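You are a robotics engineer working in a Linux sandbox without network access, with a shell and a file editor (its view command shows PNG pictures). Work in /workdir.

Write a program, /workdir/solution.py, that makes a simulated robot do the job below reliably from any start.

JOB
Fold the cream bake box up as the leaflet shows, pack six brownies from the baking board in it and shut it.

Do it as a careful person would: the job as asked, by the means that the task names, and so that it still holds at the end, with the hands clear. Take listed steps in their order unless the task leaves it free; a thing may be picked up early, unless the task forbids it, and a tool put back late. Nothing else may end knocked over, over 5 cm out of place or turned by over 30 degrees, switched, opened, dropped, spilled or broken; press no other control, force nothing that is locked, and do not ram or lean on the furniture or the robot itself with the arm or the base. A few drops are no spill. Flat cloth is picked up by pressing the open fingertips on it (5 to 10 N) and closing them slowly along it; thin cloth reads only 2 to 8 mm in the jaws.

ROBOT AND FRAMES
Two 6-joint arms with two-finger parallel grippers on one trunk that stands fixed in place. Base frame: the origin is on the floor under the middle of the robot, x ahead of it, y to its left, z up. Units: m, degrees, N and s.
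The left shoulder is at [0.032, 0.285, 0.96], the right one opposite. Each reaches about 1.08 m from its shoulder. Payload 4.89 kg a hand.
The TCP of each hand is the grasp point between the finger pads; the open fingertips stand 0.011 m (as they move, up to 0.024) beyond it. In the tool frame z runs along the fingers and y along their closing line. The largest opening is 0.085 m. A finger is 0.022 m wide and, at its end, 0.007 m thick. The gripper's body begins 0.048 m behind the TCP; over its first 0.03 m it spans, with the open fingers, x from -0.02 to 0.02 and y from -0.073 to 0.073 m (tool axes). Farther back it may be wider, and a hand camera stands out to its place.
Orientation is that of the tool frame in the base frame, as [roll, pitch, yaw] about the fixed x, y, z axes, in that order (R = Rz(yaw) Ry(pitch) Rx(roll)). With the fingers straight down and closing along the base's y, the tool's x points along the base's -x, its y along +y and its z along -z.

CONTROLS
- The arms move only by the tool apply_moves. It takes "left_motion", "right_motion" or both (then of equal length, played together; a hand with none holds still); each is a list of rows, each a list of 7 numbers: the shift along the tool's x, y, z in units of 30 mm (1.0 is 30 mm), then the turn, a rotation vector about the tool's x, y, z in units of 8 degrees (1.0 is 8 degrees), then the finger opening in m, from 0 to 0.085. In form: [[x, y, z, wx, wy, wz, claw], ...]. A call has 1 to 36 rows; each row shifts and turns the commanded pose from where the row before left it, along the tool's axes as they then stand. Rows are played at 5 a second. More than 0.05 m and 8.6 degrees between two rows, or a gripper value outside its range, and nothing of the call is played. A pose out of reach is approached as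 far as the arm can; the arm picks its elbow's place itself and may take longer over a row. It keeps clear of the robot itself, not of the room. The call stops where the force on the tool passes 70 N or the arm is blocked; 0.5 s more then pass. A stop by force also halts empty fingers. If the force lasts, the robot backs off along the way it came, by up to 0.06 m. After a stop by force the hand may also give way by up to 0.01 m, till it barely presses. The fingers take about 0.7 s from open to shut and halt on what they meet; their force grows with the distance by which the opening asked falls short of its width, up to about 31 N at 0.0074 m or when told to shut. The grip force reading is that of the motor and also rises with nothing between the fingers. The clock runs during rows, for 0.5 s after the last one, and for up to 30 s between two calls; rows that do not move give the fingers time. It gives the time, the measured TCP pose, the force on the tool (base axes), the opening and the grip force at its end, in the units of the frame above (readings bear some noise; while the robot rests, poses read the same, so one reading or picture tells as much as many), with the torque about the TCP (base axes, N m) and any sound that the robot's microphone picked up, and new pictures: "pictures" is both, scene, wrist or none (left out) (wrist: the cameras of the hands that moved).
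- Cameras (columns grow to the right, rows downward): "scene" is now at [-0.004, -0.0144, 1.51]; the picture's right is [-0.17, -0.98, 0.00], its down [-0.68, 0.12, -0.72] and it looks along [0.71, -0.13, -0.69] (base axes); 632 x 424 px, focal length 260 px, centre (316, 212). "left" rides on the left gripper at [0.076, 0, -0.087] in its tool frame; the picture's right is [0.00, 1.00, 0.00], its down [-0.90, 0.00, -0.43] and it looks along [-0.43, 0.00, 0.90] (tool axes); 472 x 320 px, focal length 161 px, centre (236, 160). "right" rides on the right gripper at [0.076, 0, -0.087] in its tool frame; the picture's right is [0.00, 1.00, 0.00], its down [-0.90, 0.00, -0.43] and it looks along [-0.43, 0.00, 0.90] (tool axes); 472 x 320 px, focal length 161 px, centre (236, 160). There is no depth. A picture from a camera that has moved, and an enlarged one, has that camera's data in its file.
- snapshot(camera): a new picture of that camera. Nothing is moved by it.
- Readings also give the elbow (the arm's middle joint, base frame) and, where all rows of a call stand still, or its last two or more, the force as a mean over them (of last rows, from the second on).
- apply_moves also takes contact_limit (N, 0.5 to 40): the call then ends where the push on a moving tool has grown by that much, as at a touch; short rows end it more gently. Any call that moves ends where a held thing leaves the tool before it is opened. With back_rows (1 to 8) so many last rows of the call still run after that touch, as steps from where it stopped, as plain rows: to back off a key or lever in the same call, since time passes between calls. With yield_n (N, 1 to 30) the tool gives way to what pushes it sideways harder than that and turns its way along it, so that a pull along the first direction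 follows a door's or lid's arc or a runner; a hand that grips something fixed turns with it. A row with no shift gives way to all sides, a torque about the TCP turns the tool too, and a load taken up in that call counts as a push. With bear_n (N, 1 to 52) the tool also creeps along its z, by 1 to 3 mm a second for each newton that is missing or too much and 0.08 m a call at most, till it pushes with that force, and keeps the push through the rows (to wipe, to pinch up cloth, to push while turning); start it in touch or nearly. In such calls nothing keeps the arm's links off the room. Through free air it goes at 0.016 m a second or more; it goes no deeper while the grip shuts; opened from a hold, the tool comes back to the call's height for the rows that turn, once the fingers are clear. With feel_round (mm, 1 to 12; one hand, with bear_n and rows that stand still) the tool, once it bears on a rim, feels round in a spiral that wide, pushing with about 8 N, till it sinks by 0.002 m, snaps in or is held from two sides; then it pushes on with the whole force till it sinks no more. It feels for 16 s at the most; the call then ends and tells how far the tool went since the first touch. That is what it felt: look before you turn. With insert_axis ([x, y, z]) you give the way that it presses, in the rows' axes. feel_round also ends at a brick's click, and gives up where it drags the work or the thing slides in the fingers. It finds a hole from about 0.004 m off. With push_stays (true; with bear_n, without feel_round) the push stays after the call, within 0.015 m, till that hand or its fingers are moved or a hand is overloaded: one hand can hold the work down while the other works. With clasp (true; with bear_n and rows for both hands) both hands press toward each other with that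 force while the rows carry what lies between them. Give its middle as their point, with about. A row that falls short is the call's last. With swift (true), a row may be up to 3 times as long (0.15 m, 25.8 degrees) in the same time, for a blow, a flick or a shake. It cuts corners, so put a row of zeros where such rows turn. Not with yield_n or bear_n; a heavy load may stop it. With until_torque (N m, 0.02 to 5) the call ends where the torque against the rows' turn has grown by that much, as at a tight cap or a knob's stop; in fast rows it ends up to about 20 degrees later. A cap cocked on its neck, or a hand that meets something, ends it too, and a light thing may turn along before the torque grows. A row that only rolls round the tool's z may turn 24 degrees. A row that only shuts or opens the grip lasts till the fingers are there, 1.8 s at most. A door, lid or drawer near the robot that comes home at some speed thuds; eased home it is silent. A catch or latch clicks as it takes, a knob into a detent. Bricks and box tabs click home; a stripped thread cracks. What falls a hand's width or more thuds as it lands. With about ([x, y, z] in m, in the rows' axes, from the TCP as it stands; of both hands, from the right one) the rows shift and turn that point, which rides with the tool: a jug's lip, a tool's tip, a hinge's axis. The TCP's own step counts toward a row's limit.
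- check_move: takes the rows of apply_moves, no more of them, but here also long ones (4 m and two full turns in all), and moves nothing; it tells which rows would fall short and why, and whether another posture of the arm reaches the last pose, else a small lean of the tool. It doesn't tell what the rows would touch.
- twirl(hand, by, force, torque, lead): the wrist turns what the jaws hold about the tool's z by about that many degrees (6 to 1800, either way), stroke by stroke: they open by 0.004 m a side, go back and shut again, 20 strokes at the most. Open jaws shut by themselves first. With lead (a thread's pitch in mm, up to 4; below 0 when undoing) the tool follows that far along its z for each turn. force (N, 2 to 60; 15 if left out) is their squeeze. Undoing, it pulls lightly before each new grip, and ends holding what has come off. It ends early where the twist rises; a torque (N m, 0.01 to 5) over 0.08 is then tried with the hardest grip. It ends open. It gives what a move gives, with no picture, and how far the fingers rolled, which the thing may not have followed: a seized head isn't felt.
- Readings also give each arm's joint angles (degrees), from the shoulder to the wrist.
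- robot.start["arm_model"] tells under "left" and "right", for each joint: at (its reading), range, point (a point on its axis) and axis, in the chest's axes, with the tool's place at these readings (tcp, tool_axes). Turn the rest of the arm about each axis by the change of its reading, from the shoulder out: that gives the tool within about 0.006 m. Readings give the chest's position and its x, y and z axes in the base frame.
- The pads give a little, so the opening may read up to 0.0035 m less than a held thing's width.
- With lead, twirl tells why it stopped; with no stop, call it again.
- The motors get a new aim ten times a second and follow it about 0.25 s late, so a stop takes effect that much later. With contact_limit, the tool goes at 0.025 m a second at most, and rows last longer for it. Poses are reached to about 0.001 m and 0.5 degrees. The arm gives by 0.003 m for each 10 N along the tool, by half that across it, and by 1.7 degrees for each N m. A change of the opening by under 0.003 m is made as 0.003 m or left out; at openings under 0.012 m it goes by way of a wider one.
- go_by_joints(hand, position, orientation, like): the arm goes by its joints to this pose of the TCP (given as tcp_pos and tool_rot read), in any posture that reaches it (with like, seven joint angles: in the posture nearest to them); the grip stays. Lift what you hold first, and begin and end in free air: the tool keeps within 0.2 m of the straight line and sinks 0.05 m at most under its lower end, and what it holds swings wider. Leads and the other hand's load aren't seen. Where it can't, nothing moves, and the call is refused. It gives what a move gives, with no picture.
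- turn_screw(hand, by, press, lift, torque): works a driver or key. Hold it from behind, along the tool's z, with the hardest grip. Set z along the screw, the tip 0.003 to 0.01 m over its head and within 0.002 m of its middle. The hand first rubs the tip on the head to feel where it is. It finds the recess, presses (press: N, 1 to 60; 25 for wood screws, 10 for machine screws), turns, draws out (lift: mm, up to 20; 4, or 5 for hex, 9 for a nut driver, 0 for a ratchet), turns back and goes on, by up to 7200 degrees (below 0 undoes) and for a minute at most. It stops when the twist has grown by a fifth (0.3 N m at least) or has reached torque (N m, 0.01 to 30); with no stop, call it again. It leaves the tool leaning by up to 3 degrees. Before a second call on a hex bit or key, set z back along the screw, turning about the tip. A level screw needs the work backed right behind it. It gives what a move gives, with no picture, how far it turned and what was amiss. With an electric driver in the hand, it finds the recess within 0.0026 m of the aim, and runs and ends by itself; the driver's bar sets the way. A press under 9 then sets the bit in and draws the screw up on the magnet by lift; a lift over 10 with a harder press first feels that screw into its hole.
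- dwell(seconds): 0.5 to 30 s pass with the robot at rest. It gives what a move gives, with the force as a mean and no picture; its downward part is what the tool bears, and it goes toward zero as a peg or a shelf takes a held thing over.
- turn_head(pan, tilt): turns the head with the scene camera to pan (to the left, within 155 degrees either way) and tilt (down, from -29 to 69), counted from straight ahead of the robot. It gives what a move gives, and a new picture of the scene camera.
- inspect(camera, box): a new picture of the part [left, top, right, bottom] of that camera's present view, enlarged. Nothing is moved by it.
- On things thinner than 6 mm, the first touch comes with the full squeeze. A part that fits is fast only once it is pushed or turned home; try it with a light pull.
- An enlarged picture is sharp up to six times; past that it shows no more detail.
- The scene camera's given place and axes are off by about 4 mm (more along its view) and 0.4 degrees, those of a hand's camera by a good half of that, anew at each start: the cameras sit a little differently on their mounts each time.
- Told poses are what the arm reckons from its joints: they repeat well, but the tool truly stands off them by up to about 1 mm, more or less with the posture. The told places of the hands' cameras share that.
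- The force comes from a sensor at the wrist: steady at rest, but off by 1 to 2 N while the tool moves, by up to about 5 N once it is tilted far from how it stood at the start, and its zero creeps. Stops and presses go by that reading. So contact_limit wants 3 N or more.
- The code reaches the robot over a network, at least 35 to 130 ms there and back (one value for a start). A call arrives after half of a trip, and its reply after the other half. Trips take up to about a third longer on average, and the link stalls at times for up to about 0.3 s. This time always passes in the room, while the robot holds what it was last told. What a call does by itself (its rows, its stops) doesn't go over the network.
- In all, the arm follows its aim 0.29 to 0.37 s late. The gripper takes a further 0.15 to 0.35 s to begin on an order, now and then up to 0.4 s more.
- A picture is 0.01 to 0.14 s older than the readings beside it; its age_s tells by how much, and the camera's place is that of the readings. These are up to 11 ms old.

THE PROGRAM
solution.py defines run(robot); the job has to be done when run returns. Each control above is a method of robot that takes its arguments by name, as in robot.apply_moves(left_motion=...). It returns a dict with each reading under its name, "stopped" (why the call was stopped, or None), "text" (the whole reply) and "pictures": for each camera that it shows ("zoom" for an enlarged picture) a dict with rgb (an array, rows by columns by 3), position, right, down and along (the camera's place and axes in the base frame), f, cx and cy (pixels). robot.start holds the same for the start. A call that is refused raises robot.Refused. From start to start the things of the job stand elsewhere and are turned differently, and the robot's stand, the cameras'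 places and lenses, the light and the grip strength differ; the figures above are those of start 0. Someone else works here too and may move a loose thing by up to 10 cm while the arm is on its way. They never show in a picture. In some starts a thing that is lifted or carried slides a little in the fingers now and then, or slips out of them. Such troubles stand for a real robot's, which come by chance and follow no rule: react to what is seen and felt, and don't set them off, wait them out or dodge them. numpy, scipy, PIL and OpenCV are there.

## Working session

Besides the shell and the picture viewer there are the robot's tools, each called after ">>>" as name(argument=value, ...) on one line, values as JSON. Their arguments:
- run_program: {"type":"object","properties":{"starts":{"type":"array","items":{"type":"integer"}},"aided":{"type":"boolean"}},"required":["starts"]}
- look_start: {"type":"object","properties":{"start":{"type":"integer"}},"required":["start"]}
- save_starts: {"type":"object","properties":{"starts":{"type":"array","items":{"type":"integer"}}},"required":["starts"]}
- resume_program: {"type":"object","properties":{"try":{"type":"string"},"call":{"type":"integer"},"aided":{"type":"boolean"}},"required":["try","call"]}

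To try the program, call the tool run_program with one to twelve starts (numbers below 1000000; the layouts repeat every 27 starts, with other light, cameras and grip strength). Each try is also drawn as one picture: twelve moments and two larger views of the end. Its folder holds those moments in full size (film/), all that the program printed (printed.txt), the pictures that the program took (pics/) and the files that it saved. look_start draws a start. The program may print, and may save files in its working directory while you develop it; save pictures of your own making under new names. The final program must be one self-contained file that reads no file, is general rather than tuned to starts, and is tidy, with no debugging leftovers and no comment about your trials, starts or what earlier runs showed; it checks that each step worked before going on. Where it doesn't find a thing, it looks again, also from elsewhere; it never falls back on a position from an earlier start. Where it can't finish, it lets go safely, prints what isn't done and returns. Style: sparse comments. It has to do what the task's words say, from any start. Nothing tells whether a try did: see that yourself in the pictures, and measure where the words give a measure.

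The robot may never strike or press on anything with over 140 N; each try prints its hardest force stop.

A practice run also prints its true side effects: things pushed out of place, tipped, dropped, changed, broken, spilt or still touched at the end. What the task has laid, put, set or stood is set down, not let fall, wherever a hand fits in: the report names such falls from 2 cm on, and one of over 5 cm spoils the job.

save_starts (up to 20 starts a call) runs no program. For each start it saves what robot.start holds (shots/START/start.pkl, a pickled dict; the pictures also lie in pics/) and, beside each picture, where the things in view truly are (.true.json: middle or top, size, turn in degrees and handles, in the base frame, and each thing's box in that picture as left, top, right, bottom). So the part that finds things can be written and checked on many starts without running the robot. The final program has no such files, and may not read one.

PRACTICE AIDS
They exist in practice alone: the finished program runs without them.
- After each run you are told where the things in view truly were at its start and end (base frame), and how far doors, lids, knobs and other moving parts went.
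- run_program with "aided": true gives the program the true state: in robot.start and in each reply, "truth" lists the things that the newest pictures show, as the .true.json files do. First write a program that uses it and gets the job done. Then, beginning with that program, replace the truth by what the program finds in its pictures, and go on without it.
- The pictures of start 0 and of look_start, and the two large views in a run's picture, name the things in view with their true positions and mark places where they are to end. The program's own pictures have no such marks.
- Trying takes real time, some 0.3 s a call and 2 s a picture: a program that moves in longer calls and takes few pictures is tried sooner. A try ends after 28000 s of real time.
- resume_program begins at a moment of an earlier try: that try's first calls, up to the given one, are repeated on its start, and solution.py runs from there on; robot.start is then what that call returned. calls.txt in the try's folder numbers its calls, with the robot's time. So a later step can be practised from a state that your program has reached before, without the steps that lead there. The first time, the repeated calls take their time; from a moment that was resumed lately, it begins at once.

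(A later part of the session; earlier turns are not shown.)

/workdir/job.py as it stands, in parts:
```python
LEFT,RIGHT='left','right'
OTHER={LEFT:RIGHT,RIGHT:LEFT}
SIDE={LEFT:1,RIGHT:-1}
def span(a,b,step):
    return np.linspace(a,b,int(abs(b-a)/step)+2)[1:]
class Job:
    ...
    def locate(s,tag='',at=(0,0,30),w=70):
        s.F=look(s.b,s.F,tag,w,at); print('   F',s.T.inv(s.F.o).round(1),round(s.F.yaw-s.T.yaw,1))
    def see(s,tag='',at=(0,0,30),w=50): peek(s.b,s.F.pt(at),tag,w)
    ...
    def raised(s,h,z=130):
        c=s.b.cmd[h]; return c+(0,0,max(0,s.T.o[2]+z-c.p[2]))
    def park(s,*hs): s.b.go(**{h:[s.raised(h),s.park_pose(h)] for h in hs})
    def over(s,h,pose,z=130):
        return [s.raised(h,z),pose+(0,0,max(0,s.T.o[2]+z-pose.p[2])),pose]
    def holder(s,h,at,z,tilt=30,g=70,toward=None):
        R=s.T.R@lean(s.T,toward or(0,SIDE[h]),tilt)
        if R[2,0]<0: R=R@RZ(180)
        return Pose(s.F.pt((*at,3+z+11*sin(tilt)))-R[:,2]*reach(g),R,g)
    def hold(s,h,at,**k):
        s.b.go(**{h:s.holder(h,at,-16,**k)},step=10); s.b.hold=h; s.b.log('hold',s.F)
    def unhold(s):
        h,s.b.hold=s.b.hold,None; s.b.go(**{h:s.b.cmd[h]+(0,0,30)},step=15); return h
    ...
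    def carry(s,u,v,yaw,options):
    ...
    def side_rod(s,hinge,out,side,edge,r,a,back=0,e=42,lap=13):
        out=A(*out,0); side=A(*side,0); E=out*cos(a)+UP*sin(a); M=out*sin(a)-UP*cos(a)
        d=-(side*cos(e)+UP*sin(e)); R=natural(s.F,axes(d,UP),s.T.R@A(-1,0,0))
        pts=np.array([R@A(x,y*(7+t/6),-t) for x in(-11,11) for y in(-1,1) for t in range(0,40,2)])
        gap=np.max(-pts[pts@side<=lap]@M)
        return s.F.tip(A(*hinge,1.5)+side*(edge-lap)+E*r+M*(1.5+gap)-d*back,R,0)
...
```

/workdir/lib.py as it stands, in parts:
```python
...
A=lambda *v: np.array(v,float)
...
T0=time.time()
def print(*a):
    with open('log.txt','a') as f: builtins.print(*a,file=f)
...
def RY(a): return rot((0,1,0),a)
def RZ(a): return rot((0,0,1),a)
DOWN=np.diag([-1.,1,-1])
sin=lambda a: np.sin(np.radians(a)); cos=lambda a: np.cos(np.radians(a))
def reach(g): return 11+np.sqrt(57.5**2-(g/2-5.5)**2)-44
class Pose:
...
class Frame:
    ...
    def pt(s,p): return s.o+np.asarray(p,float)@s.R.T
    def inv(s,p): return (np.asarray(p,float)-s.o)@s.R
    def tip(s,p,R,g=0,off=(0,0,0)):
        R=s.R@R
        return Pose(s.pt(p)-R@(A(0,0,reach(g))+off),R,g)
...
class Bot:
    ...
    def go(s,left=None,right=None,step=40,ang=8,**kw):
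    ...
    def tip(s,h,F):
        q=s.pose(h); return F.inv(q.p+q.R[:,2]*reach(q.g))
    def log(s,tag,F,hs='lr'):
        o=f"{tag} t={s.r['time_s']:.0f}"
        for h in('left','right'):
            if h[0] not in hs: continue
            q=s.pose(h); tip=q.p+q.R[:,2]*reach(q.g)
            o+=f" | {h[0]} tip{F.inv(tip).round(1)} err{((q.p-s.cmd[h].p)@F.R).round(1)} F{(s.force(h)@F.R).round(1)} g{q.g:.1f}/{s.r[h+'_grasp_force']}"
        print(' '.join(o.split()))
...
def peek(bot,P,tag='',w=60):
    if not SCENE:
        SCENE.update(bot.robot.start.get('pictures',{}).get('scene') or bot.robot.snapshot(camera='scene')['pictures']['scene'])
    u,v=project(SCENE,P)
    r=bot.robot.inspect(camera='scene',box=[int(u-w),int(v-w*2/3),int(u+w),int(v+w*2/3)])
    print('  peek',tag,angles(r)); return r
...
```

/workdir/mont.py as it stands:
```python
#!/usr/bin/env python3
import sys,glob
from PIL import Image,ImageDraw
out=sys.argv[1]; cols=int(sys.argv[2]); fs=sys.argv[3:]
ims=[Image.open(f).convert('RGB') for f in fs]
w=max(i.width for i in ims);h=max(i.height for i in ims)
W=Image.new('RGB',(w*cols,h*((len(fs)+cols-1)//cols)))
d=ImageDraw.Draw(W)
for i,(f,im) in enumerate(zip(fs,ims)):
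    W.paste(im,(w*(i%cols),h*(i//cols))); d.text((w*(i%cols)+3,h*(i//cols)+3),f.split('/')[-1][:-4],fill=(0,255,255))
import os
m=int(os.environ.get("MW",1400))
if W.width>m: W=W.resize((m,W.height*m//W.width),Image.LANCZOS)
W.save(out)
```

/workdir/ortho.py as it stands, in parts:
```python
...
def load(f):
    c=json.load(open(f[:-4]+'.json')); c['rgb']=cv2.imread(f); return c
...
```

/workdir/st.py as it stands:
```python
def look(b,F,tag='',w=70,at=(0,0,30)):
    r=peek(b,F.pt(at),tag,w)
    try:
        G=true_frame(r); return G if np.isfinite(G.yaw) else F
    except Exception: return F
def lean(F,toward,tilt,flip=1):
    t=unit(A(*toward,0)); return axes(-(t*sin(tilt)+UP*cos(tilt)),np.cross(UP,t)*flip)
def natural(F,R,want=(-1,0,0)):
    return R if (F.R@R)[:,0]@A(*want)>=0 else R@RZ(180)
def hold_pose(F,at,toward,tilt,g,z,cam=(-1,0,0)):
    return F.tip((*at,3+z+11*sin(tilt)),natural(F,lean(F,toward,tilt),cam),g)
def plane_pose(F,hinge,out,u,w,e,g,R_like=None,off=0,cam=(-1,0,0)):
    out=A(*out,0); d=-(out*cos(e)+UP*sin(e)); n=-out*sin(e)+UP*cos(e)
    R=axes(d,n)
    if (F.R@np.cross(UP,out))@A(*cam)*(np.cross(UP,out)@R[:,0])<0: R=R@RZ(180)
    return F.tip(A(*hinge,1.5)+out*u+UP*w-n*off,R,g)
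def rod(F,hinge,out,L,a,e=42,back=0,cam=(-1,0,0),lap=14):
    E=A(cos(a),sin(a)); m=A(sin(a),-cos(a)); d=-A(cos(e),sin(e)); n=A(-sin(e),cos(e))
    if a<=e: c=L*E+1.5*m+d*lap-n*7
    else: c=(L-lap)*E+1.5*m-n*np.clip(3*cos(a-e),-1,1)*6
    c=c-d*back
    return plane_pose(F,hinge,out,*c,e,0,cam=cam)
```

```bash
cd /workdir; cat job.py; cat e8.py e12.py; cat mk.sh last.sh
```

```text
LEFT,RIGHT='left','right'
OTHER={LEFT:RIGHT,RIGHT:LEFT}
SIDE={LEFT:1,RIGHT:-1}
def span(a,b,step):
    return np.linspace(a,b,int(abs(b-a)/step)+2)[1:]
class Job:
    def __init__(s,robot,T,F=None):
        s.b=Bot(robot); s.robot=robot; s.T=T; s.F=F or true_frame(robot.start)
    def locate(s,tag='',at=(0,0,30),w=70):
        s.F=look(s.b,s.F,tag,w,at); print('   F',s.T.inv(s.F.o).round(1),round(s.F.yaw-s.T.yaw,1))
    def see(s,tag='',at=(0,0,30),w=50): peek(s.b,s.F.pt(at),tag,w)
    def placed(s,u,v,yaw): return Frame(*s.T.pt((u,v,0))[:2],s.T.yaw+yaw)
    def park_pose(s,h): return s.T.tip((0,SIDE[h]*300,200),DOWN,s.b.cmd[h].g)
    def raised(s,h,z=130):
        c=s.b.cmd[h]; return c+(0,0,max(0,s.T.o[2]+z-c.p[2]))
    def park(s,*hs): s.b.go(**{h:[s.raised(h),s.park_pose(h)] for h in hs})
    def over(s,h,pose,z=130):
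        return [s.raised(h,z),pose+(0,0,max(0,s.T.o[2]+z-pose.p[2])),pose]
    def holder(s,h,at,z,tilt=30,g=70,toward=None):
        R=s.T.R@lean(s.T,toward or(0,SIDE[h]),tilt)
        if R[2,0]<0: R=R@RZ(180)
        return Pose(s.F.pt((*at,3+z+11*sin(tilt)))-R[:,2]*reach(g),R,g)
    def hold(s,h,at,**k):
        s.b.go(**{h:s.holder(h,at,-16,**k)},step=10); s.b.hold=h; s.b.log('hold',s.F)
    def unhold(s):
        h,s.b.hold=s.b.hold,None; s.b.go(**{h:s.b.cmd[h]+(0,0,30)},step=15); return h
    def drag(s):
        b=s.b
        for _ in range(4):
            F=s.F; y=1.3*(F.yaw-s.T.yaw)
            u,v,_z=s.T.inv(F.pt((-120,y,0))); v0=s.T.inv(F.o)[1]
            d=s.T.R@A(-32-u,np.clip(-v0,-0,150) if v0<-15 else 0,0)
            if -50<u<-22 and v0>-25: return y
            H=lambda z: hold_pose(F,(10,30),(-1,0),0,70,z)
            b.go(left=s.over(LEFT,H(25)),right=[s.raised(RIGHT),s.park_pose(RIGHT)]); b.go(left=H(-4),step=8)
            b.go(left=H(-4)+d*1.08,step=12); b.log('drag',F,'l')
            s.F=Frame(*(F.o+d)[:2],F.yaw); s.park(LEFT); s.locate('dragged')
    def crease(s,h,hinge,out,L,top,cam,wait=5,at=(0,0,30)):
        b=s.b; R=lambda a,**k: rod(s.F,hinge,out,L,a,cam=cam,**k)
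        b.go(**{h:s.over(h,R(-10,back=40))})
        b.go(**{h:[R(-10)]+[R(a) for a in span(-10,top,9)]},step=14); b.log('creased',s.F); s.see('top',at)
        b.go(**{h:[R(top)]*(wait*5)}); b.log('held',s.F); s.see('top',at)
        b.go(**{h:[R(a) for a in span(top,60,14)]+[R(60,back=25)]})
    def first_side(s,y):
        b=s.b; at=(30,y/2)
        b.go(right=s.over(RIGHT,s.holder(RIGHT,at,20))); s.hold(RIGHT,at)
        s.crease(LEFT,(-86.5,y),(-1,0),51.5,168,s.T.R@A(0,-1,0))
        s.unhold(); s.park(LEFT,RIGHT); s.locate('side 1')
    def wall_grip(s,F,hinge,out,a,g,r=22,cam=(-1,0,0)):
        out=A(*out,0); e=out*cos(a)+UP*sin(a)
        return F.tip(A(*hinge,1.5)+e*r,axes(-e,out)@RZ(180*cam),g)
    def turn_blank(s):
        b=s.b; F=s.F; u0,v0,_=s.T.inv(F.o); a0=F.yaw-s.T.yaw
        G=lambda F,g,r=22: s.wall_grip(F,(-86.5,10),(-1,0),88,g,r,0)
        flip=int(G(s.placed(0,0,-45),0).R[:,0]@s.T.R[:,0]>0)
        G=lambda F,g,r=22: s.wall_grip(F,(-86.5,10),(-1,0),88,g,r,flip)
        b.go(left=s.over(LEFT,G(F,40,75))+[G(F,40)])
        b.go(left=[G(F,0)]*5); b.log('pinch',F,'l')
        Fs=[s.placed(u0,0,a0)]+[s.placed(u0+(15-u0)*min(1,1.6*t),0,a0+(-90-a0)*t) for t in span(0,1,6/(a0+90))]
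        b.go(left=[G(f,0) for f in Fs],step=20); s.F=F=Fs[-1]; b.log('turned',F,'l')
        b.go(left=[G(F,40)]*4+[G(F,40,75)]); s.park(LEFT); s.locate('turned')
    def pin(s,h):
        b=s.b
        if b.hold==h: return
        if b.hold: s.unhold()
        k=OTHER[h]; b.go(**{h:s.raised(h),k:[s.raised(k),s.park_pose(k)]})
        b.go(**{h:s.over(h,s.holder(h,(0,27),20,tilt=25,g=44))}); s.hold(h,(0,27),tilt=25,g=44)
    def second_side(s):
        s.pin(LEFT); s.crease(RIGHT,(86.5,-50),(1,0),51.5,168,s.T.R@A(-1,0,0)); s.see('side 2')
    def ear(s,h,sx,sy,a=88):
        b=s.b; F=s.F; U=A(sx*cos(a),0,sin(a)); N=A(-sx*sin(a),0,cos(a)); Y=A(0,sy,0)
        R=natural(F,axes(-U,N),s.T.R@A(-1,0,0)); G=50
        P=lambda n,t,up=20,g=G: F.tip(A(sx*86.5,sy*88.1,1.5)+N*n+Y*t+U*up,R,g)
        def at(e,r=33):
            n=r*sin(e)-1.5*cos(e)-11*np.clip((100-e)/20,0,1); t=r*cos(e)+1.5*sin(e)+11
            return n-G/2,t
        b.go(**{h:s.over(h,P(-72,40,70),100)})
        b.go(**{h:[P(-72,40)]+[P(*at(e)) for e in span(-30,125,14)]+[P(2,-24)]},step=14); b.log('V',F)
        b.go(**{h:[P(2,-24,g=10)]*5}); b.log('squeeze',F); s.see()
        b.go(**{h:[P(2,-24,65,g=13)]},step=14); s.see('rest')
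    def ears(s):
        for h in(LEFT,RIGHT):
            s.pin(OTHER[h]); s.ear(h,-SIDE[h],1); s.ear(h,-SIDE[h],-1)
    def roll_pose(s,fw,wt,iw,e,l,g=None,back=0,side=1,phi=15):
        D=lambda a: A(-cos(a),sin(a))
        d=A(cos(e),-sin(e)); n=A(sin(e),cos(e)); a=fw+wt+iw
        c=A(-91.5,1.5)+51*D(fw)+7*D(fw+wt)+1.5*D(a-90)+l*D(a)-n*7*np.clip((e+100-a)/20,0,1)
        if g is None: g=(c[0]+93)/sin(e)
        c=c-n*g/2-d*(back+11*sin(phi))
        return s.F.tip((0,*c),axes(A(0,*d)*cos(phi)+A(side*sin(phi),0,0),A(0,*n))@RZ(180),g)
    def front_up(s,h):
        b=s.b; sx=-SIDE[h]; F=s.F
        d=-A(sx*cos(42),0,sin(42)); n=A(-sx*sin(42),0,cos(42)); R=natural(F,axes(d,n),s.T.R@A(-1,0,0))
        P=lambda a,back=0,r=38: F.tip(A(sx*86.5,-91.5-r*cos(a)-1.5*sin(a)-11,1.5+r*sin(a)-1.5*cos(a))+d*(16-back)-n*7,R,0)
        b.go(**{h:s.over(h,P(-12,42))})
        b.go(**{h:[P(-12)]+[P(a) for a in span(-12,88,10)]},step=14); b.log('front up',F); s.see(at=(0,-90,30))
        b.go(**{h:[P(a) for a in span(88,25,15)]+[P(25,45)]}); s.see(at=(0,-90,30))
    def fork_pose(s,fw,a,g,t,side=1,phi=20):
        D=lambda a: A(0,-cos(a),sin(a))
        c=A(0,-91.5,1.5)+51*D(fw)+(t+11*sin(phi))*D(a)
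        return s.F.tip(c,axes(-D(a)*cos(phi)+A(side*sin(phi),0,0),D(a+90))@RZ(180),g)
    def front(s,h):
        b=s.b; k=OTHER[h]; see=lambda t='': s.see(t,at=(0,-90,30))
        s.pin(k); s.front_up(h)
        K=lambda *a,**k: s.fork_pose(*a,side=SIDE[h],**k)
        b.go(**{h:[s.raised(h,110),K(44,44,60,72)]})
        b.go(**{h:[K(44,44,60,20)]+[K(44,44,8,20)]*4+[K(44,44,8,-2)]},step=14); b.log('fork',s.F); see()
        for path in([(42,60,8,-2),(39,75,8,-1),(36,90,8,1)],[(32,105,8,3),(29,120,8,3)]+[(26,133,8,3)]*16):
            b.go(**{h:[K(*p) for p in path]},step=10,ang=6); b.log(f'twist {path[-1]}',s.F); see()
        b.go(**{h:[K(30,115,8,5),K(35,98,30,8),K(35,98,50,20),K(35,98,50,75)]},step=14); see('rel')
        P=lambda *a,**k: s.roll_pose(*a,side=SIDE[h],**k)
        q=P(25,52,2,52,24,48,back=15)
        b.go(**{h:[q+s.F.R@A(0,0,70),q]}); b.log('ready',s.F); see()
        for path in([(25,52,2,52,24,48),(40,58,2,52,24,48),(55,64,3,52,24,48),(68,70,4,52,24,46)],[(80,76,5,54,24,44),(90,84,8,56,26)],
                    [(90,90,15,62,28),(90,90,30,68,30)],[(90,90,45,78,36),(90,90,58,90,42)],[(90,88,68,98,45)]*2,[(90,84,84,100,45),(90,80,95,100,45)],[(90,80,100,100,45,0)]*5,[(90,90,90,90,45,0)]*4):
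            b.go(**{h:[P(*p) for p in path]},step=8,ang=4); b.log(f'roll {path[-1]}',s.F); see()
        b.go(**{h:[P(90,90,90,90,34,30)]*4+[P(90,90,90,90,34,30,back=60)]}); see('rel')
        s.unhold(); s.park(LEFT,RIGHT); s.locate('front')
    def reachable(s,h,path):
        b=s.b; rows=b.rows(h,path)
        t=s.robot.check_move(**{h+'_motion':rows})['text']
        if 'every row' not in t: print('   check',h,' '.join(t.split())[:150])
        return 'every row' in t
    def grip_pose(s,F,wall,g,flip,lean,z=24):
        at,out={'L':((-86.5,20),(-1,0,0)),'R':((86.5,20),(1,0,0)),'F':((0,-88),(0,-1,0))}[wall]
        return F.tip((*at,z+11*abs(sin(lean))),axes(-UP,A(*out))@RY(lean)@RZ(180*flip),g)
    def carry(s,u,v,yaw,options):
        b=s.b; F=s.F; u0,v0,_=s.T.inv(F.o); a0=F.yaw-s.T.yaw
        n=int(max(abs(yaw-a0)/8,np.hypot(u-u0,v-v0)/25))+2
        Fs=[s.placed(u0+(u-u0)*t,v0+(v-v0)*t,a0+(yaw-a0)*t) for t in np.linspace(0,1,n)]
        for h,wall,flip,lean in options:
            G=lambda F,g,z=24: s.grip_pose(F,wall,g,flip,lean,z)
            come=s.over(h,G(F,36,75))+[G(F,36)]
            if s.reachable(h,come+[G(f,0) for f in Fs]+[G(Fs[-1],36,110)]): break
        else: raise Trouble('no grip')
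        print('carry',h,wall,flip,lean)
        b.go(**{h:come}); b.go(**{h:[G(F,0)]*5}); b.log('pinch',F,h[0])
        b.go(**{h:[G(f,0) for f in Fs]}); s.F=F=Fs[-1]; b.log('moved',F,h[0])
        b.go(**{h:[G(F,36)]*4+[G(F,36,110)]}); s.park(h); s.locate('carried',w=90)
    def side_rod(s,hinge,out,side,edge,r,a,back=0,e=42,lap=13):
        out=A(*out,0); side=A(*side,0); E=out*cos(a)+UP*sin(a); M=out*sin(a)-UP*cos(a)
        d=-(side*cos(e)+UP*sin(e)); R=natural(s.F,axes(d,UP),s.T.R@A(-1,0,0))
        pts=np.array([R@A(x,y*(7+t/6),-t) for x in(-11,11) for y in(-1,1) for t in range(0,40,2)])
        gap=np.max(-pts[pts@side<=lap]@M)
        return s.F.tip(A(*hinge,1.5)+side*(edge-lap)+E*r+M*(1.5+gap)-d*back,R,0)
    def lid_flaps(s):
        b=s.b; at=(0,208)
        for h in(RIGHT,LEFT):
            k=OTHER[h]; sx=SIDE[h]
            b.go(**{k:s.over(k,s.holder(k,at,20,tilt=25,g=44))}); s.hold(k,at,tilt=25,g=44)
            if h==RIGHT:
                P=lambda a,back=0: s.side_rod((0,315.3),(0,1),(sx,0),70,27,a,back)
                b.go(**{h:s.over(h,P(-15,42))})
                b.go(**{h:[P(-15)]+[P(a) for a in span(-15,176,12)]},step=14); b.log('flap',s.F); s.see(at=(0,270,20))
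                b.go(**{h:[P(176)]*15+[P(a) for a in span(176,70,15)]+[P(70,45)]}); s.see('rest',at=(0,270,20))
            s.crease(h,(sx*82.1,277),(sx,0),42.4,176,s.T.R@A(-1,0,0),3,(0,270,20)); s.see('rest',at=(0,270,20))
            s.unhold(); s.park(LEFT,RIGHT)
        s.locate('lid flaps',at=(0,150,20),w=90)
def run(robot):
    T0f=Frame(615,0,0)
    v=max(T0f.inv(A(*t['centre'])*1000)[1] for t in robot.start['truth'] if t['name']=='brownie')+65+240
    print('v',v)
    j=Job(robot,Frame(615,max(v,60),0))
    y=j.drag(); j.first_side(y); j.turn_blank(); j.second_side(); j.ears()
    j.unhold(); j.park(LEFT,RIGHT); j.locate('ears'); j.front(RIGHT)
    print(time.time()-T0)
def run(robot):
    s=j=Job(robot,Frame(615,97,0)); b=j.b
    O=[(LEFT,'L',f,l) for l in(0,20,-20) for f in(0,1)]
    j.carry(150,0,0,O)
    P=lambda z: s.F.tip((0,-87,z),natural(s.F,axes(-UP,A(1,0,0)),(0,-1,0)),0)
    b.go(right=s.over(RIGHT,P(70)))
    for z in(54,50,46,42,38):
        b.go(right=[P(z)]*3,step=6); b.log('seat',s.F,'r'); s.see()
    b.go(right=P(80)); s.park(RIGHT); s.locate()
    j.carry(245,-60,90,O)
    j.lid_flaps()
    print(time.time()-T0)
#!/bin/sh
cat lib.py "$@" > solution.py; python3 -m py_compile solution.py
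#!/bin/bash
D=${D:-$(ls -d runs/* | tail -1)}; echo $D; date; cat $(find $D -name log.txt) | cut -c1-${W:-300}
F=$(ls $D/pics/*.png | grep -v '/000_' | grep -E "${2:-.}" | tail -${N:-6}); [ -n "$F" ] && python3 mont.py pics/m.png ${1:-3} $F
```

```bash
cd /workdir; ls runs; ls runs/023_start2; W=220 N=6 bash last.sh 3 | tail -30; ls runs/023_start2/film; cat shots/2/pics/000_scene.true.json | head -c 6000
```

```text
003_start4
004_start4
005_start2
006_start2
007_start2
008_start2
009_start2
010_start0
011_start0
012_start2
013_start2
014_start2
015_start2
016_start2
017_start2
018_start2
019_start2
020_start2
021_start2
022_start2
023_start2
calls.txt
film
film.png
log.txt
pics
printed.txt
solution.py
seat t=253 | r tip[ 0.5 -85.4 52.9] err[ 0.4 1.3 14.9] F[-6.5 0.2 25.7] g0.0/25.6
  peek  box[0.764, 0.096, 0.742],0.0,0 fw=90 iw=90 lfe=90 ls=90 rbe=92 rfe=90 rs=91 wt=89
  peek  box[0.764, 0.096, 0.742],0.0,0 bw=-0 fw=89 l=0 lbe=92 lf=0 lfe=90 llw=0 wt=89
   F [149.3  -0.6   0. ] -0.3
   check left left hand would fall short: row 14, 15, 16, 17, 18 (row 14: joint 6 at its end (1 is at the shoulder); short by 0.01 m and 4.0 degrees; another postur
carry left L 1 0
pinch t=264 | l tip[-87. 19.2 23.6] err[-0.4 -0.8 -0.2] F[ 0. -0.2 -1.3] g2.9/30.5
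moved t=268 | l tip[-87.7 20.4 23.9] err[-1.1 0.4 0.1] F[-0.1 0.5 -1.1] g2.9/30.7
  peek carried box[0.859, 0.035, 0.742],90.0,0 bw=0 l=-0 lbe=92 lf=0 llw=0 ls=90 rlw=0
   F [244.4 -61.5   0. ] 89.9
hold t=280 | l tip[ -0.8 207.8 6.6] err[-0.8 -0.3 14.6] F[ 0.2 5.5 31.3] g45.6/9.0 | r tip[-239.4 244.2 201. ] err[-0.4 0.4 1. ] F[ 0.4 0.2 -0.1] g0.0/27.1
flap t=288 | l tip[ -0.5 207.6 6.7] err[-0.5 -0.4 14.7] F[ 0.6 5. 31.1] g45.6/8.7 | r tip[-57.2 289.1 12.6] err[-0.2 0.2 1.8] F[2.9 1. 3.2] g0.0/27.0
  peek  box[0.86, 0.035, 0.742],90.0,0 bw=-0 l=-0 lbe=92 lf=170 llw=0 rbe=92 rlw=0 rs=91
  peek rest box[0.86, 0.035, 0.742],90.0,0 bw=-0 l=-0 lbe=92 lf=97 llw=0 rbe=92 rlw=0 rs=91
creased t=303 | l tip[ -0.3 207.5 6.7] err[-0.3 -0.6 14.7] F[ 1.1 4.2 30.9] g45.6/7.9 | r tip[-49.8 275.1 13.4] err[-0. -1.9 3.8] F[ 0.8 -0.2 5.2] g0.0/26.7
  peek top box[0.86, 0.035, 0.742],90.0,0 bw=-0 l=-0 lbe=92 lf=97 llw=164 rbe=92 rlw=0 rs=91
held t=307 | l tip[ -0.3 207.4 6.7] err[-0.3 -0.7 14.7] F[ 1.8 4.1 31.2] g45.6/8.6 | r tip[-49.6 275.1 13.1] err[ 0.2 -1.9 3.5] F[ 1. -0.4 4.4] g0.0/27.2
  peek top box[0.86, 0.035, 0.742],90.0,0 bw=-0 l=-0 lbe=92 lf=97 llw=164 rbe=92 rlw=0 rs=91
  peek rest box[0.86, 0.035, 0.742],90.0,0 bw=-0 l=-0 lbe=92 lf=97 llw=95 rbe=92 rlw=0 rs=91
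   ! stopped in row 2 (left hand): the held thing left the tool; the commanded pose is now the measured one
hold t=323 | l tip[360.8 246. 200.4] err[-0.1 0.9 0.5] F[ 0.2 0.4 -1. ] g43.2/0.1 | r tip[ -0.5 207.2 6.3] err[-0.6 -0.8 14.6] F[-0.9 5.9 29.8] g43.9/10.0
creased t=332 | l tip[ 50.4 277.3 12.6] err[0.5 0.3 3.1] F[ 2.5 -0.2 1. ] g0.0/22.9 | r tip[ -0.7 206.3 6.5] err[-0.8 -1.7 14.6] F[-2.8 3.1 28.2] g44.9/6.2
  peek top box[0.86, 0.035, 0.742],90.0,0 bw=-0 l=-0 lbe=92 lf=97 llw=95 ls=90 rbe=92 rlw=166
held t=336 | l tip[ 50.1 277.3 12.3] err[0.2 0.3 2.8] F[ 1.7 -0.3 0.5] g0.0/22.9 | r tip[ -0.7 206.3 6.5] err[-0.8 -1.7 14.6] F[-2.7 3.1 28. ] g44.9/6.6
  peek top box[0.86, 0.035, 0.742],90.0,0 bw=-0 l=-0 lbe=92 lf=97 llw=95 ls=90 rbe=92 rlw=167
  peek rest box[0.86, 0.035, 0.742],90.0,0 bw=-0 l=-0 lbe=92 lf=97 llw=95 ls=90 rbe=92 rlw=96
   ! stopped in row 2 (right hand): the held thing left the tool; the commanded pose is now the measured one
  peek lid flaps box[0.86, 0.035, 0.742],90.0,0 bw=-0 l=0 lbe=92 lf=97 llw=95 ls=90 rlw=96
   F [245.4 -61.6   0. ] 89.8
316.9409248828888
00_160s.png
01_170s.png
02_194s.png
03_204s.png
04_216s.png
05_242s.png
06_242s.png
07_270s.png
08_288s.png
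09_307s.png
10_341s.png
11_345s.png
{"time_s": 0.0, "things": [{"name": "cream bake box", "centre": [0.767, 0.048, 0.741], "size": [0.173, 0.183, 0.003], "yaw": -14.0, "tilt": 0, "foot_top_z": [0.74, 0.743], "box": [245, 206, 304, 244]}, {"name": "brownie", "centre": [0.909, -0.24, 0.761], "size": [0.043, 0.052, 0.023], "yaw": 155.0, "tilt": 0, "foot_top_z": [0.75, 0.773], "box": [339, 184, 354, 196]}, {"name": "cream bake box inside", "top": [0.768, 0.05, 0.743], "size": [0.146, 0.146], "yaw": -14.0}, {"name": "brownie", "centre": [0.874, -0.315, 0.761], "size": [0.043, 0.052, 0.023], "yaw": 155.0, "tilt": 0, "foot_top_z": [0.75, 0.773], "box": [359, 188, 374, 201]}, {"name": "brownie", "centre": [0.77, -0.359, 0.761], "size": [0.043, 0.052, 0.023], "yaw": 158.0, "tilt": 0, "foot_top_z": [0.75, 0.773], "box": [377, 204, 393, 218]}, {"name": "brownie", "centre": [0.839, -0.39, 0.761], "size": [0.043, 0.052, 0.023], "yaw": 155.0, "tilt": 0, "foot_top_z": [0.75, 0.773], "box": [380, 192, 395, 205]}, {"name": "brownie", "centre": [0.805, -0.283, 0.761], "size": [0.043, 0.052, 0.023], "yaw": 153.0, "tilt": 0, "foot_top_z": [0.75, 0.773], "box": [355, 200, 371, 213]}, {"name": "brownie", "centre": [0.839, -0.208, 0.761], "size": [0.043, 0.052, 0.023], "yaw": 151.0, "tilt": 0, "foot_top_z": [0.75, 0.773], "box": [334, 195, 350, 209]}, {"name": "cream bake box left side", "centre": [0.659, 0.075, 0.741], "moves": "turns", "axis": [0.24, 0.97, 0.0], "pivot": [0.683, 0.069, 0.741], "now": 0.0, "shut_open": [90.0, 0.0], "box": [241, 239, 296, 256]}, {"name": "cream bake box left back ear", "centre": [0.687, 0.189, 0.741], "handles": [[0.702, 0.208, 0.741]], "moves": "turns", "axis": [0.97, -0.24, 0.0], "pivot": [0.679, 0.161, 0.741], "now": 0.0, "shut_open": [90.0, 0.0], "box": [225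, 238, 245, 250]}, {"name": "cream bake box back wall", "centre": [0.796, 0.162, 0.741], "moves": "turns", "axis": [0.97, -0.24, 0.0], "pivot": [0.79, 0.137, 0.741], "now": -0.0, "shut_open": [90.0, 0.0], "box": [230, 204, 258, 239]}, {"name": "cream bake box left front ear", "centre": [0.63, -0.039, 0.741], "handles": [[0.635, -0.063, 0.741]], "moves": "turns", "axis": [-0.97, 0.24, 0.0], "pivot": [0.637, -0.01, 0.741], "now": -0.0, "shut_open": [90.0, 0.0], "box": [293, 245, 313, 257]}, {"name": "cream bake box left lid wing", "centre": [0.725, 0.299, 0.741], "handles": [[0.713, 0.314, 0.741]], "moves": "turns", "axis": [0.24, 0.97, 0.0], "pivot": [0.743, 0.291, 0.741], "now": 0.0, "shut_open": [90.0, 0.0], "box": [185, 232, 229, 244]}, {"name": "cream bake box lid", "centre": [0.823, 0.271, 0.741], "moves": "turns", "axis": [0.97, -0.24, 0.0], "pivot": [0.802, 0.187, 0.741], "now": 0.0, "shut_open": [90.0, 0.0], "box": [184, 201, 245, 237]}, {"name": "cream bake box front wall", "centre": [0.739, -0.065, 0.741], "moves": "turns", "axis": [-0.97, 0.24, 0.0], "pivot": [0.745, -0.041, 0.741], "now": -0.0, "shut_open": [90.0, 0.0], "box": [297, 210, 318, 246]}, {"name": "cream bake box wall top", "centre": [0.732, -0.093, 0.741], "moves": "turns", "axis": [-0.97, 0.24, 0.0], "pivot": [0.733, -0.09, 0.741], "now": -0.0, "shut_open": [90.0, 0.0], "box": [311, 212, 319, 246]}]}
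```

View /workdir/start0/pics/000_scene.png

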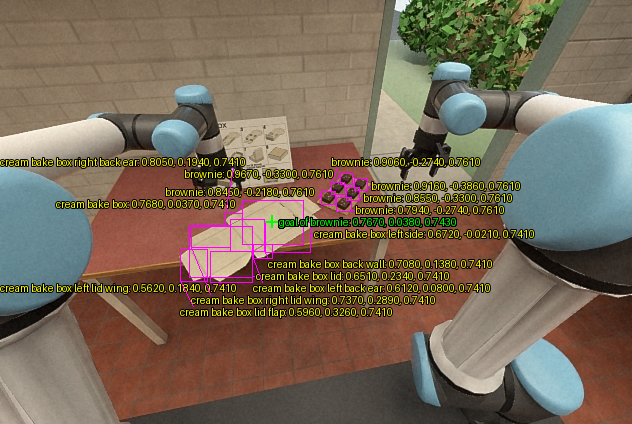

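View /workdir/runs/023_start2/film.png

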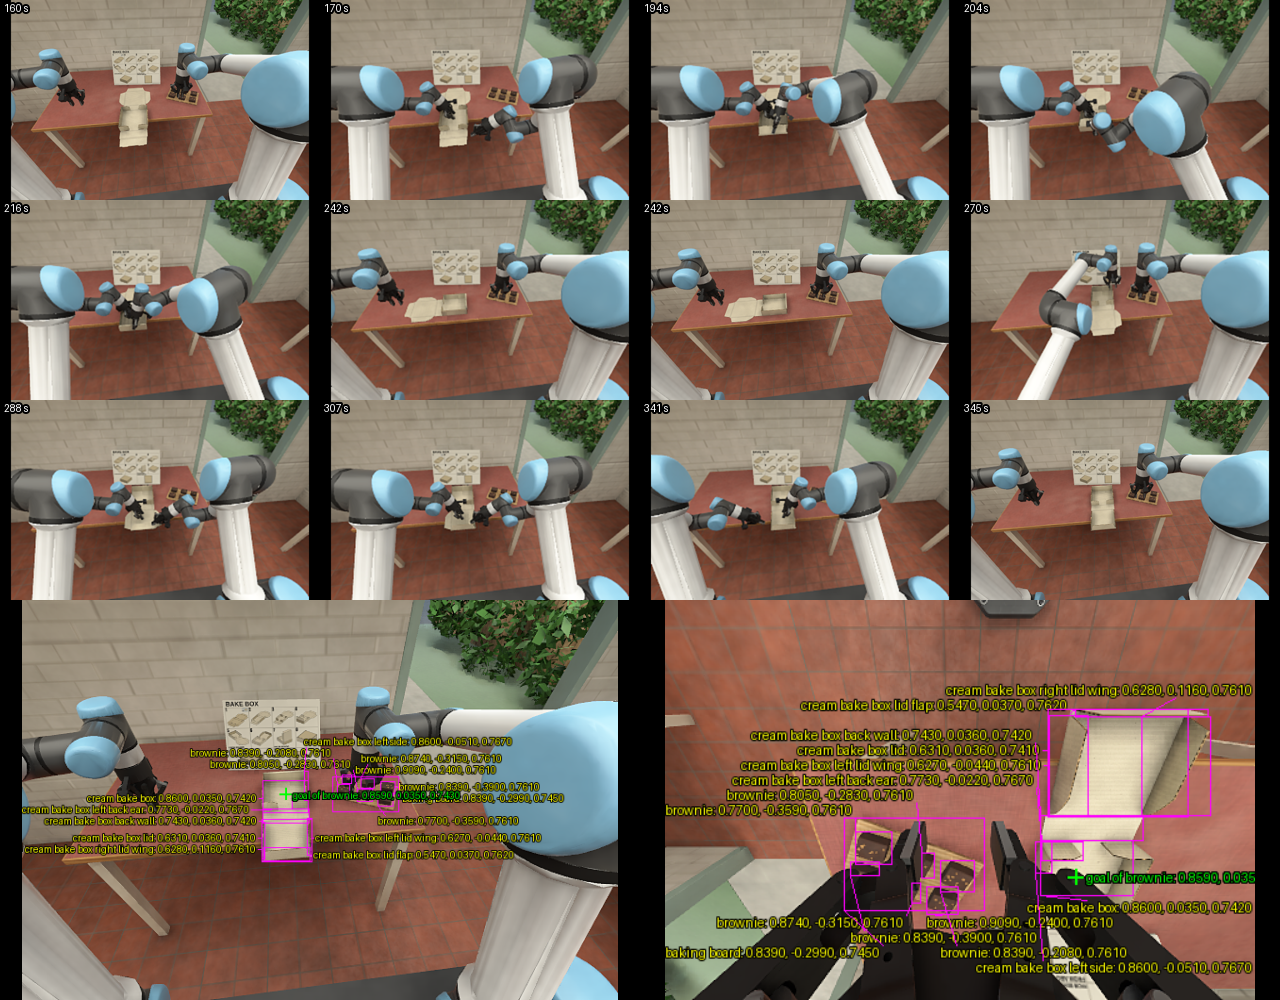

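```bash
cd /workdir; ls pics; cat runs/023_start2/printed.txt | head; cat kin.py | head -80; python3 - <<'E'
import json,glob
seen={}
for f in glob.glob('shots/*/pics/*.true.json'):
    for t in json.load(open(f))['things']:
        seen.setdefault(t['name'],t)
for k,t in seen.items(): print(k,{a:b for a,b in t.items() if a not in('name','box')})
E
```

```text
m.png
m0.png
m1.png
m2.png
ortho.png
import pickle
from lib import *
from builtins import print
ST=pickle.load(open('/workdir/shots/0/start.pkl','rb'))
class Arm:
    def __init__(s,h,st=ST):
        m=st['arm_model'][h]; k=[0,1,3,4,5,6]
        s.at=np.array(m['at'])[k]; s.rng=np.array(m['range'])[k]; s.pt=np.array(m['point'])[k]*1000+A(0,0,960); s.ax=np.array([unit(m['axis'][i]) for i in k])
        s.tcp=np.array(m['tcp'])*1000+A(0,0,960); s.R=Rot.from_matrix(np.array(m['tool_axes']).T).as_matrix(); s.q=s.at.copy()
    def fk(s,q):
        R=np.eye(3);t=np.zeros(3);P=[];W=[]
        Rs=Rot.from_rotvec(s.ax*np.radians(q-s.at)[:,None]).as_matrix()
        for i in range(6):
            P.append(R@s.pt[i]+t);W.append(R@s.ax[i]); R=R@Rs[i]; t=P[-1]-R@s.pt[i]
        return R@s.tcp+t,R@s.R,np.array(P),np.array(W)
    def ik(s,pose,q=None,it=30):
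        q=(s.q if q is None else q).copy()
        for _ in range(it):
            p,R,P,W=s.fk(q); e=np.r_[(pose.p-p)/300,Rot.from_matrix(pose.R@R.T).as_rotvec()]
            if np.abs(e).max()<1e-3: break
            J=np.vstack([np.cross(W,p-P).T/300,W.T]); d=J.T@np.linalg.solve(J@J.T+1e-4*np.eye(6),e)
            q=np.clip(q+np.degrees(d)*min(1,.3/np.abs(d).max()),s.rng[:,0],s.rng[:,1])
        s.q=q; return q,np.linalg.norm(e)*300
    def pose(s): p,R,_,_=s.fk(s.q); return Pose(p,R,0)
    def follow(s,path,tag=None):
        a=s.pose();worst=0;Q=[]
        for b in([path] if isinstance(path,Pose) else path):
            for c in between(a,b): q,e=s.ik(c); worst=max(worst,e); Q.append(q)
            a=b
        Q=np.array(Q)
        if tag: print(tag,'err %.1f'%worst,'end',q.round(0),'min',Q.min(0).round(0),'max',Q.max(0).round(0),'step %.0f'%(np.abs(np.diff(Q,axis=0)).max() if len(Q)>1 else 0))
        return worst
cream bake box {'centre': [0.786, 0.222, 0.741], 'size': [0.173, 0.183, 0.003], 'yaw': 18.0, 'tilt': 0, 'foot_top_z': [0.74, 0.743]}
brownie {'centre': [0.729, -0.252, 0.761], 'size': [0.043, 0.052, 0.023], 'yaw': -165.0, 'tilt': 0, 'foot_top_z': [0.75, 0.773]}
cream bake box inside {'top': [0.785, 0.224, 0.743], 'size': [0.146, 0.146], 'yaw': 18.0}
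cream bake box left side {'centre': [0.679, 0.187, 0.741], 'moves': 'turns', 'axis': [-0.31, 0.95, 0.0], 'pivot': [0.704, 0.195, 0.741], 'now': 0.0, 'shut_open': [90.0, 0.0]}
cream bake box left back ear {'centre': [0.643, 0.298, 0.741], 'handles': [[0.646, 0.322, 0.741]], 'moves': 'turns', 'axis': [0.95, 0.31, 0.0], 'pivot': [0.651, 0.271, 0.741], 'now': 0.0, 'shut_open': [90.0, 0.0]}
cream bake box left front ear {'centre': [0.716, 0.076, 0.741], 'handles': [[0.733, 0.057, 0.741]], 'moves': 'turns', 'axis': [-0.95, -0.31, 0.0], 'pivot': [0.706, 0.103, 0.741], 'now': -0.0, 'shut_open': [90.0, 0.0]}
cream bake box back wall {'centre': [0.749, 0.334, 0.741], 'moves': 'turns', 'axis': [0.95, 0.31, 0.0], 'pivot': [0.757, 0.309, 0.741], 'now': -0.0, 'shut_open': [90.0, 0.0]}
cream bake box left lid wing {'centre': [0.616, 0.411, 0.741], 'handles': [[0.598, 0.418, 0.741]], 'moves': 'turns', 'axis': [-0.31, 0.95, 0.0], 'pivot': [0.636, 0.414, 0.741], 'now': 0.0, 'shut_open': [90.0, 0.0]}
baking board {'centre': [0.749, -0.163, 0.745], 'size': [0.15, 0.25, 0.01], 'yaw': -168.0, 'tilt': 0, 'foot_top_z': [0.74, 0.75]}
cream bake box front wall {'centre': [0.823, 0.111, 0.741], 'moves': 'turns', 'axis': [-0.95, -0.31, 0.0], 'pivot': [0.815, 0.135, 0.741], 'now': -0.0, 'shut_open': [90.0, 0.0]}
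cream bake box wall top {'centre': [0.832, 0.083, 0.741], 'moves': 'turns', 'axis': [-0.95, -0.31, 0.0], 'pivot': [0.831, 0.087, 0.741], 'now': -0.0, 'shut_open': [90.0, 0.0]}
cream bake box inner wall {'centre': [0.716, 0.097, 0.741], 'handles': [[0.707, 0.082, 0.741]], 'moves': 'turns', 'axis': [-0.87, 0.5, 0.0], 'pivot': [0.728, 0.119, 0.741], 'now': 0.0, 'shut_open': [90.0, 0.0]}
cream bake box lid {'centre': [0.716, 0.412, 0.741], 'moves': 'turns', 'axis': [0.91, 0.42, 0.0], 'pivot': [0.752, 0.333, 0.741], 'now': 0.0, 'shut_open': [90.0, 0.0]}
cream bake box lid flap {'centre': [0.67, 0.509, 0.741], 'handles': [[0.664, 0.522, 0.741]], 'moves': 'turns', 'axis': [0.91, 0.42, 0.0], 'pivot': [0.679, 0.49, 0.741], 'now': 0.0, 'shut_open': [90.0, 0.0]}
cream bake box right back ear {'centre': [0.865, 0.357, 0.741], 'handles': [[0.852, 0.375, 0.741]], 'moves': 'turns', 'axis': [0.91, 0.42, 0.0], 'pivot': [0.877, 0.332, 0.741], 'now': 0.0, 'shut_open': [90.0, 0.0]}
cream bake box right lid wing {'centre': [0.807, 0.458, 0.741], 'handles': [[0.815, 0.475, 0.741]], 'moves': 'turns', 'axis': [0.42, -0.91, 0.0], 'pivot': [0.79, 0.447, 0.741], 'now': 0.0, 'shut_open': [90.0, 0.0]}
```

```bash
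cd /workdir
cat >> job.py <<'E'
    def lid_up(s,h=LEFT):
        b=s.b; k=OTHER[h]; sx=SIDE[h]; at=(0,-35); see=lambda t='': s.see(t,at=(0,100,60),w=70)
        b.go(**{k:s.over(k,s.holder(k,at,20,tilt=25,g=44))}); s.hold(k,at,tilt=25,g=44)
        P=lambda a,back=0: s.side_rod((0,91.5),(0,1),(sx,0),82,195,a,back,lap=18)
        b.go(**{h:s.over(h,P(-4,50))})
        b.go(**{h:[P(-4)]+[P(a) for a in span(-4,60,6)]},step=20); b.log('lid up',s.F); see()
        for a0,a1 in((60,90),(90,100)):
            b.go(**{h:[P(a) for a in span(a0,a1,6)]},step=20); b.log('lid up',s.F); see()
        b.go(**{h:[P(100)]*15+[P(a) for a in span(100,35,8)]+[P(35,50)]}); see('rest')
        s.unhold(); s.park(LEFT,RIGHT); s.locate('lid up',w=90)
    def cake_pose(s,p,yaw,lean,g,z):
        R=RZ(yaw)@RY(-lean)@DOWN
        return Pose(A(*p[:2],z+11*abs(sin(lean)))-R[:,2]*reach(g),R,g)
E
cat > e13.py <<'E'
def run(robot):
    s=j=Job(robot,Frame(615,97,0)); b=j.b
    s.lid_up()
    O=[(LEFT,'L',f,l) for l in(0,20,-20) for f in(0,1)]
    j.carry(110,-110,0,O)
    b.go(right=s.T.tip((-100,-480,250),DOWN,70))
    r=peek(b,A(840,-300,760),'board',50)
    C=[t for t in r['truth'] if t['name']=='brownie']; print(len(C))
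    slots=[(x,y) for y in(33,-33) for x in(47,0,-47)]
    for t,sl,g in zip(C,slots,(52,51,50,49,48,46.5)):
        p=A(*t['centre'])*1000; yaw=(t['yaw']+90)%180-90
        lean=10
        K=lambda g,z: s.cake_pose(p,yaw,lean,g,755+z)
        b.go(right=[s.raised(RIGHT,150),K(68,120),K(68,30)]); b.go(right=K(68,0),step=12); b.log('at',s.F,'r')
        b.go(right=[K(g,0)]*5); b.log(f'grip {g}',s.F,'r'); b.go(right=[K(g,0)]*5); b.log(f'grip {g}',s.F,'r')
        b.go(right=[K(g,20)],step=8); b.go(right=[K(g,100)]*5,step=25,pictures='wrist'); b.log('lifted',s.F,'r')
        print([x['centre'] for x in b.r['truth'] if x['name']=='brownie' and x['centre'][2]>.77])
        Q=lambda g,z: s.cake_pose(s.F.pt((*sl,0)),s.F.yaw,lean,g,748+z)
        b.go(right=[Q(g,107),Q(g,30)],step=25); b.go(right=[Q(g,0)]*3,step=8); b.log('placed',s.F,'r')
        b.go(right=[Q(57,0)]*4,pictures='wrist'); b.log('open',s.F,'r'); b.go(right=Q(57,100),step=25)
    s.park(RIGHT); r=peek(b,s.F.pt((0,0,20)),'packed',50)
    print([(s.F.inv(A(*x['centre'])*1000).round(),x['yaw']) for x in r['truth'] if x['name']=='brownie'])
    print(time.time()-T0)
E
sh mk.sh st.py job.py e13.py
```

```text
(no output)
```

>>> resume_program(try="023_start2", call=174, aided=true)

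```text
start 2: the program crashed; ended at 380 s after 18 calls; force stops 0; side effects: none; picture: runs/024_start2/film.png
truly, at the start (base frame, m): cream bake box middle [0.767, 0.048, 0.741], turned -14.0 degrees; brownie middle [0.909, -0.24, 0.761], turned 155.0 degrees; cream bake box inside top [0.768, 0.05, 0.743], turned -14.0 degrees; brownie middle [0.874, -0.315, 0.761], turned 155.0 degrees; brownie middle [0.77, -0.359, 0.761], turned 158.0 degrees; brownie middle [0.839, -0.39, 0.761], turned 155.0 degrees; brownie middle [0.805, -0.283, 0.761], turned 153.0 degrees; brownie middle [0.839, -0.208, 0.761], turned 151.0 degrees; cream bake box left side middle [0.659, 0.075, 0.741], turned to 0.0 degrees (shut 90.0, open 0.0); cream bake box left back ear middle [0.687, 0.189, 0.741], turned to 0.0 degrees (shut 90.0, open 0.0); cream bake box back wall middle [0.796, 0.162, 0.741], turned to -0.0 degrees (shut 90.0, open 0.0); cream bake box left front ear middle [0.63, -0.039, 0.741], turned to -0.0 degrees (shut 90.0, open 0.0); cream bake box left lid wing middle [0.725, 0.299, 0.741], turned to 0.0 degrees (shut 90.0, open 0.0); cream bake box lid middle [0.823, 0.271, 0.741], turned to 0.0 degrees (shut 90.0, open 0.0); cream bake box front wall middle [0.739, -0.065, 0.741], turned to -0.0 degrees (shut 90.0, open 0.0); cream bake box wall top middle [0.732, -0.093, 0.741], turned to -0.0 degrees (shut 90.0, open 0.0)
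truly, at the end (base frame, m): cream bake box middle [0.863, 0.034, 0.742], turned 91.0 degrees; brownie middle [0.909, -0.24, 0.761], turned 155.0 degrees; cream bake box inside top [0.861, 0.034, 0.743], turned 91.0 degrees; brownie middle [0.874, -0.315, 0.761], turned 155.0 degrees; brownie middle [0.77, -0.359, 0.761], turned 158.0 degrees; brownie middle [0.839, -0.39, 0.761], turned 155.0 degrees; brownie middle [0.805, -0.283, 0.761], turned 153.0 degrees; brownie middle [0.839, -0.208, 0.761], turned 151.0 degrees; cream bake box left side middle [0.864, -0.052, 0.767], turned to 90.2 degrees (shut 90.0, open 0.0); cream bake box left back ear middle [0.776, -0.025, 0.767], turned to 91.5 degrees (shut 90.0, open 0.0); cream bake box left front ear middle [0.952, -0.022, 0.767], turned to 89.6 degrees (shut 90.0, open 0.0); cream bake box wall top middle [0.951, 0.036, 0.792], turned to 95.0 degrees (shut 90.0, open 0.0); cream bake box back wall middle [0.75, 0.032, 0.756], turned to 35.5 degrees (shut 90.0, open 0.0); cream bake box inner wall middle [0.948, 0.035, 0.767], turned to 84.2 degrees (shut 90.0, open 0.0); cream bake box front wall middle [0.955, 0.036, 0.767], turned to 89.5 degrees (shut 90.0, open 0.0); cream bake box left lid wing middle [0.669, -0.05, 0.839], turned to 94.6 degrees (shut 90.0, open 0.0)
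truly, parts that move: cream bake box left side turns from 90 (shut) to 0 (open) degrees: 0 at the start, 0 to 90.5 on the way, 90.2 at the end; cream bake box left back ear turns from 90 (shut) to 0 (open) degrees: 0 at the start, 0 to 91.5 on the way, 91.5 at the end; cream bake box back wall turns from 90 (shut) to 0 (open) degrees: -0 at the start, -0.1 to 89.8 on the way, 35.5 at the end; cream bake box left front ear turns from 90 (shut) to 0 (open) degrees: -0 at the start, -0 to 89.6 on the way, 89.6 at the end; cream bake box left lid wing turns from 90 (shut) to 0 (open) degrees: 0 at the start, 0 to 164.4 on the way, 94.6 at the end; cream bake box lid turns from 90 (shut) to 0 (open) degrees: 0 at the start, -0.4 to 10.9 on the way, -0.4 at the end; cream bake box front wall turns from 90 (shut) to 0 (open) degrees: -0 at the start, -0 to 90.5 on the way, 89.5 at the end; cream bake box wall top turns from 90 (shut) to 0 (open) degrees: -0 at the start, -0 to 95.2 on the way, 95 at the end
Traceback (most recent call last):
  File "solution.py", line 327, in run
    j.carry(110,-110,0,O)
    ~~~~~~~^^^^^^^^^^^^^^
  File "solution.py", line 288, in carry
    b.go(**{h:come}); b.go(**{h:[G(F,0)]*5}); b.log('pinch',F,h[0])
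    ~~~~^^^^^^^^^^^^
  File "solution.py", line 69, in go
    raise Trouble(why or 'out of reach')
<run_path>.Trouble: out of reach
```

```bash
cd /workdir; W=260 N=6 bash last.sh 3
```

```text
runs/024_start2
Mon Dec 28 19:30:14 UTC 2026
hold t=351 | l tip[360.8 248.3 201. ] err[0.1 1.1 0.8] F[-0.1 0.1 -1.3] g0.0/22.7 | r tip[ 0.7 -40.5 13.1] err[ 0.8 -4.1 21.5] F[-2.3 6.8 35.1] g43.9/3.4
lid up t=360 | l tip[ 63.6 212.4 157.4] err[-0.4 0. 0.6] F[-0.5 -0.2 -4.3] g0.0/22.7 | r tip[ 0.8 -41.6 13.2] err[ 1. -5.3 21.5] F[ 1. 1. 33.6] g44.4/5.6
  peek  box[0.862, 0.034, 0.747],91.0,3 fw=89 iw=84 lf=97 lfe=90 ls=90 rfe=90 rlw=96 rs=91 wt=95
lid up t=363 | l tip[ 64. 103.4 197.3] err[ 0. -0.6 0.8] F[-1.6 1.5 -3.2] g0.0/22.3 | r tip[ 0.8 -41.7 13.1] err[ 1.1 -5.3 21.4] F[ 0.5 1. 33.4] g44.4/5.5
  peek  box[0.862, 0.034, 0.746],91.0,3 bw=79 fw=89 iw=84 l=11 lf=97 ls=90 rlw=96 rs=91 wt=95
lid up t=364 | l tip[ 64.2 70.3 196.7] err[ 0.2 -0.4 0.8] F[-2. 0.2 -3.1] g0.0/23.0 | r tip[ 0.8 -41.7 13. ] err[ 1.1 -5.3 21.3] F[ 0.8 1.1 33.2] g44.9/5.8
  peek  box[0.862, 0.034, 0.746],91.0,3 bw=90 fw=89 iw=84 l=10 lf=97 ls=90 rlw=96 rs=91 wt=95
  peek rest box[0.863, 0.034, 0.744],91.0,1 fw=90 iw=84 lf=97 lfe=90 ls=90 rfe=90 rlw=96 rs=91 wt=95
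  peek lid up box[0.863, 0.034, 0.742],91.0,0 bw=36 l=-0 lbe=92 lf=97 llw=95 ls=90 rlw=96
   F [247.7 -63.3   0. ] 91.0
   check left left hand would fall short: row 2, 8, 9, 10, 11, 12, 13, 14, 15, 16, 17, 18 (row 2: joint 3 at its end (1 is at the shoulder); short by 0.004 m and 1.
carry left L 1 0
   ! left hand out of reach, approached as far as the arm can: row 14 (row 14: joint 3 at its end (1 is at the shoulder); short by 0.004 m and 0.0 degrees)
```

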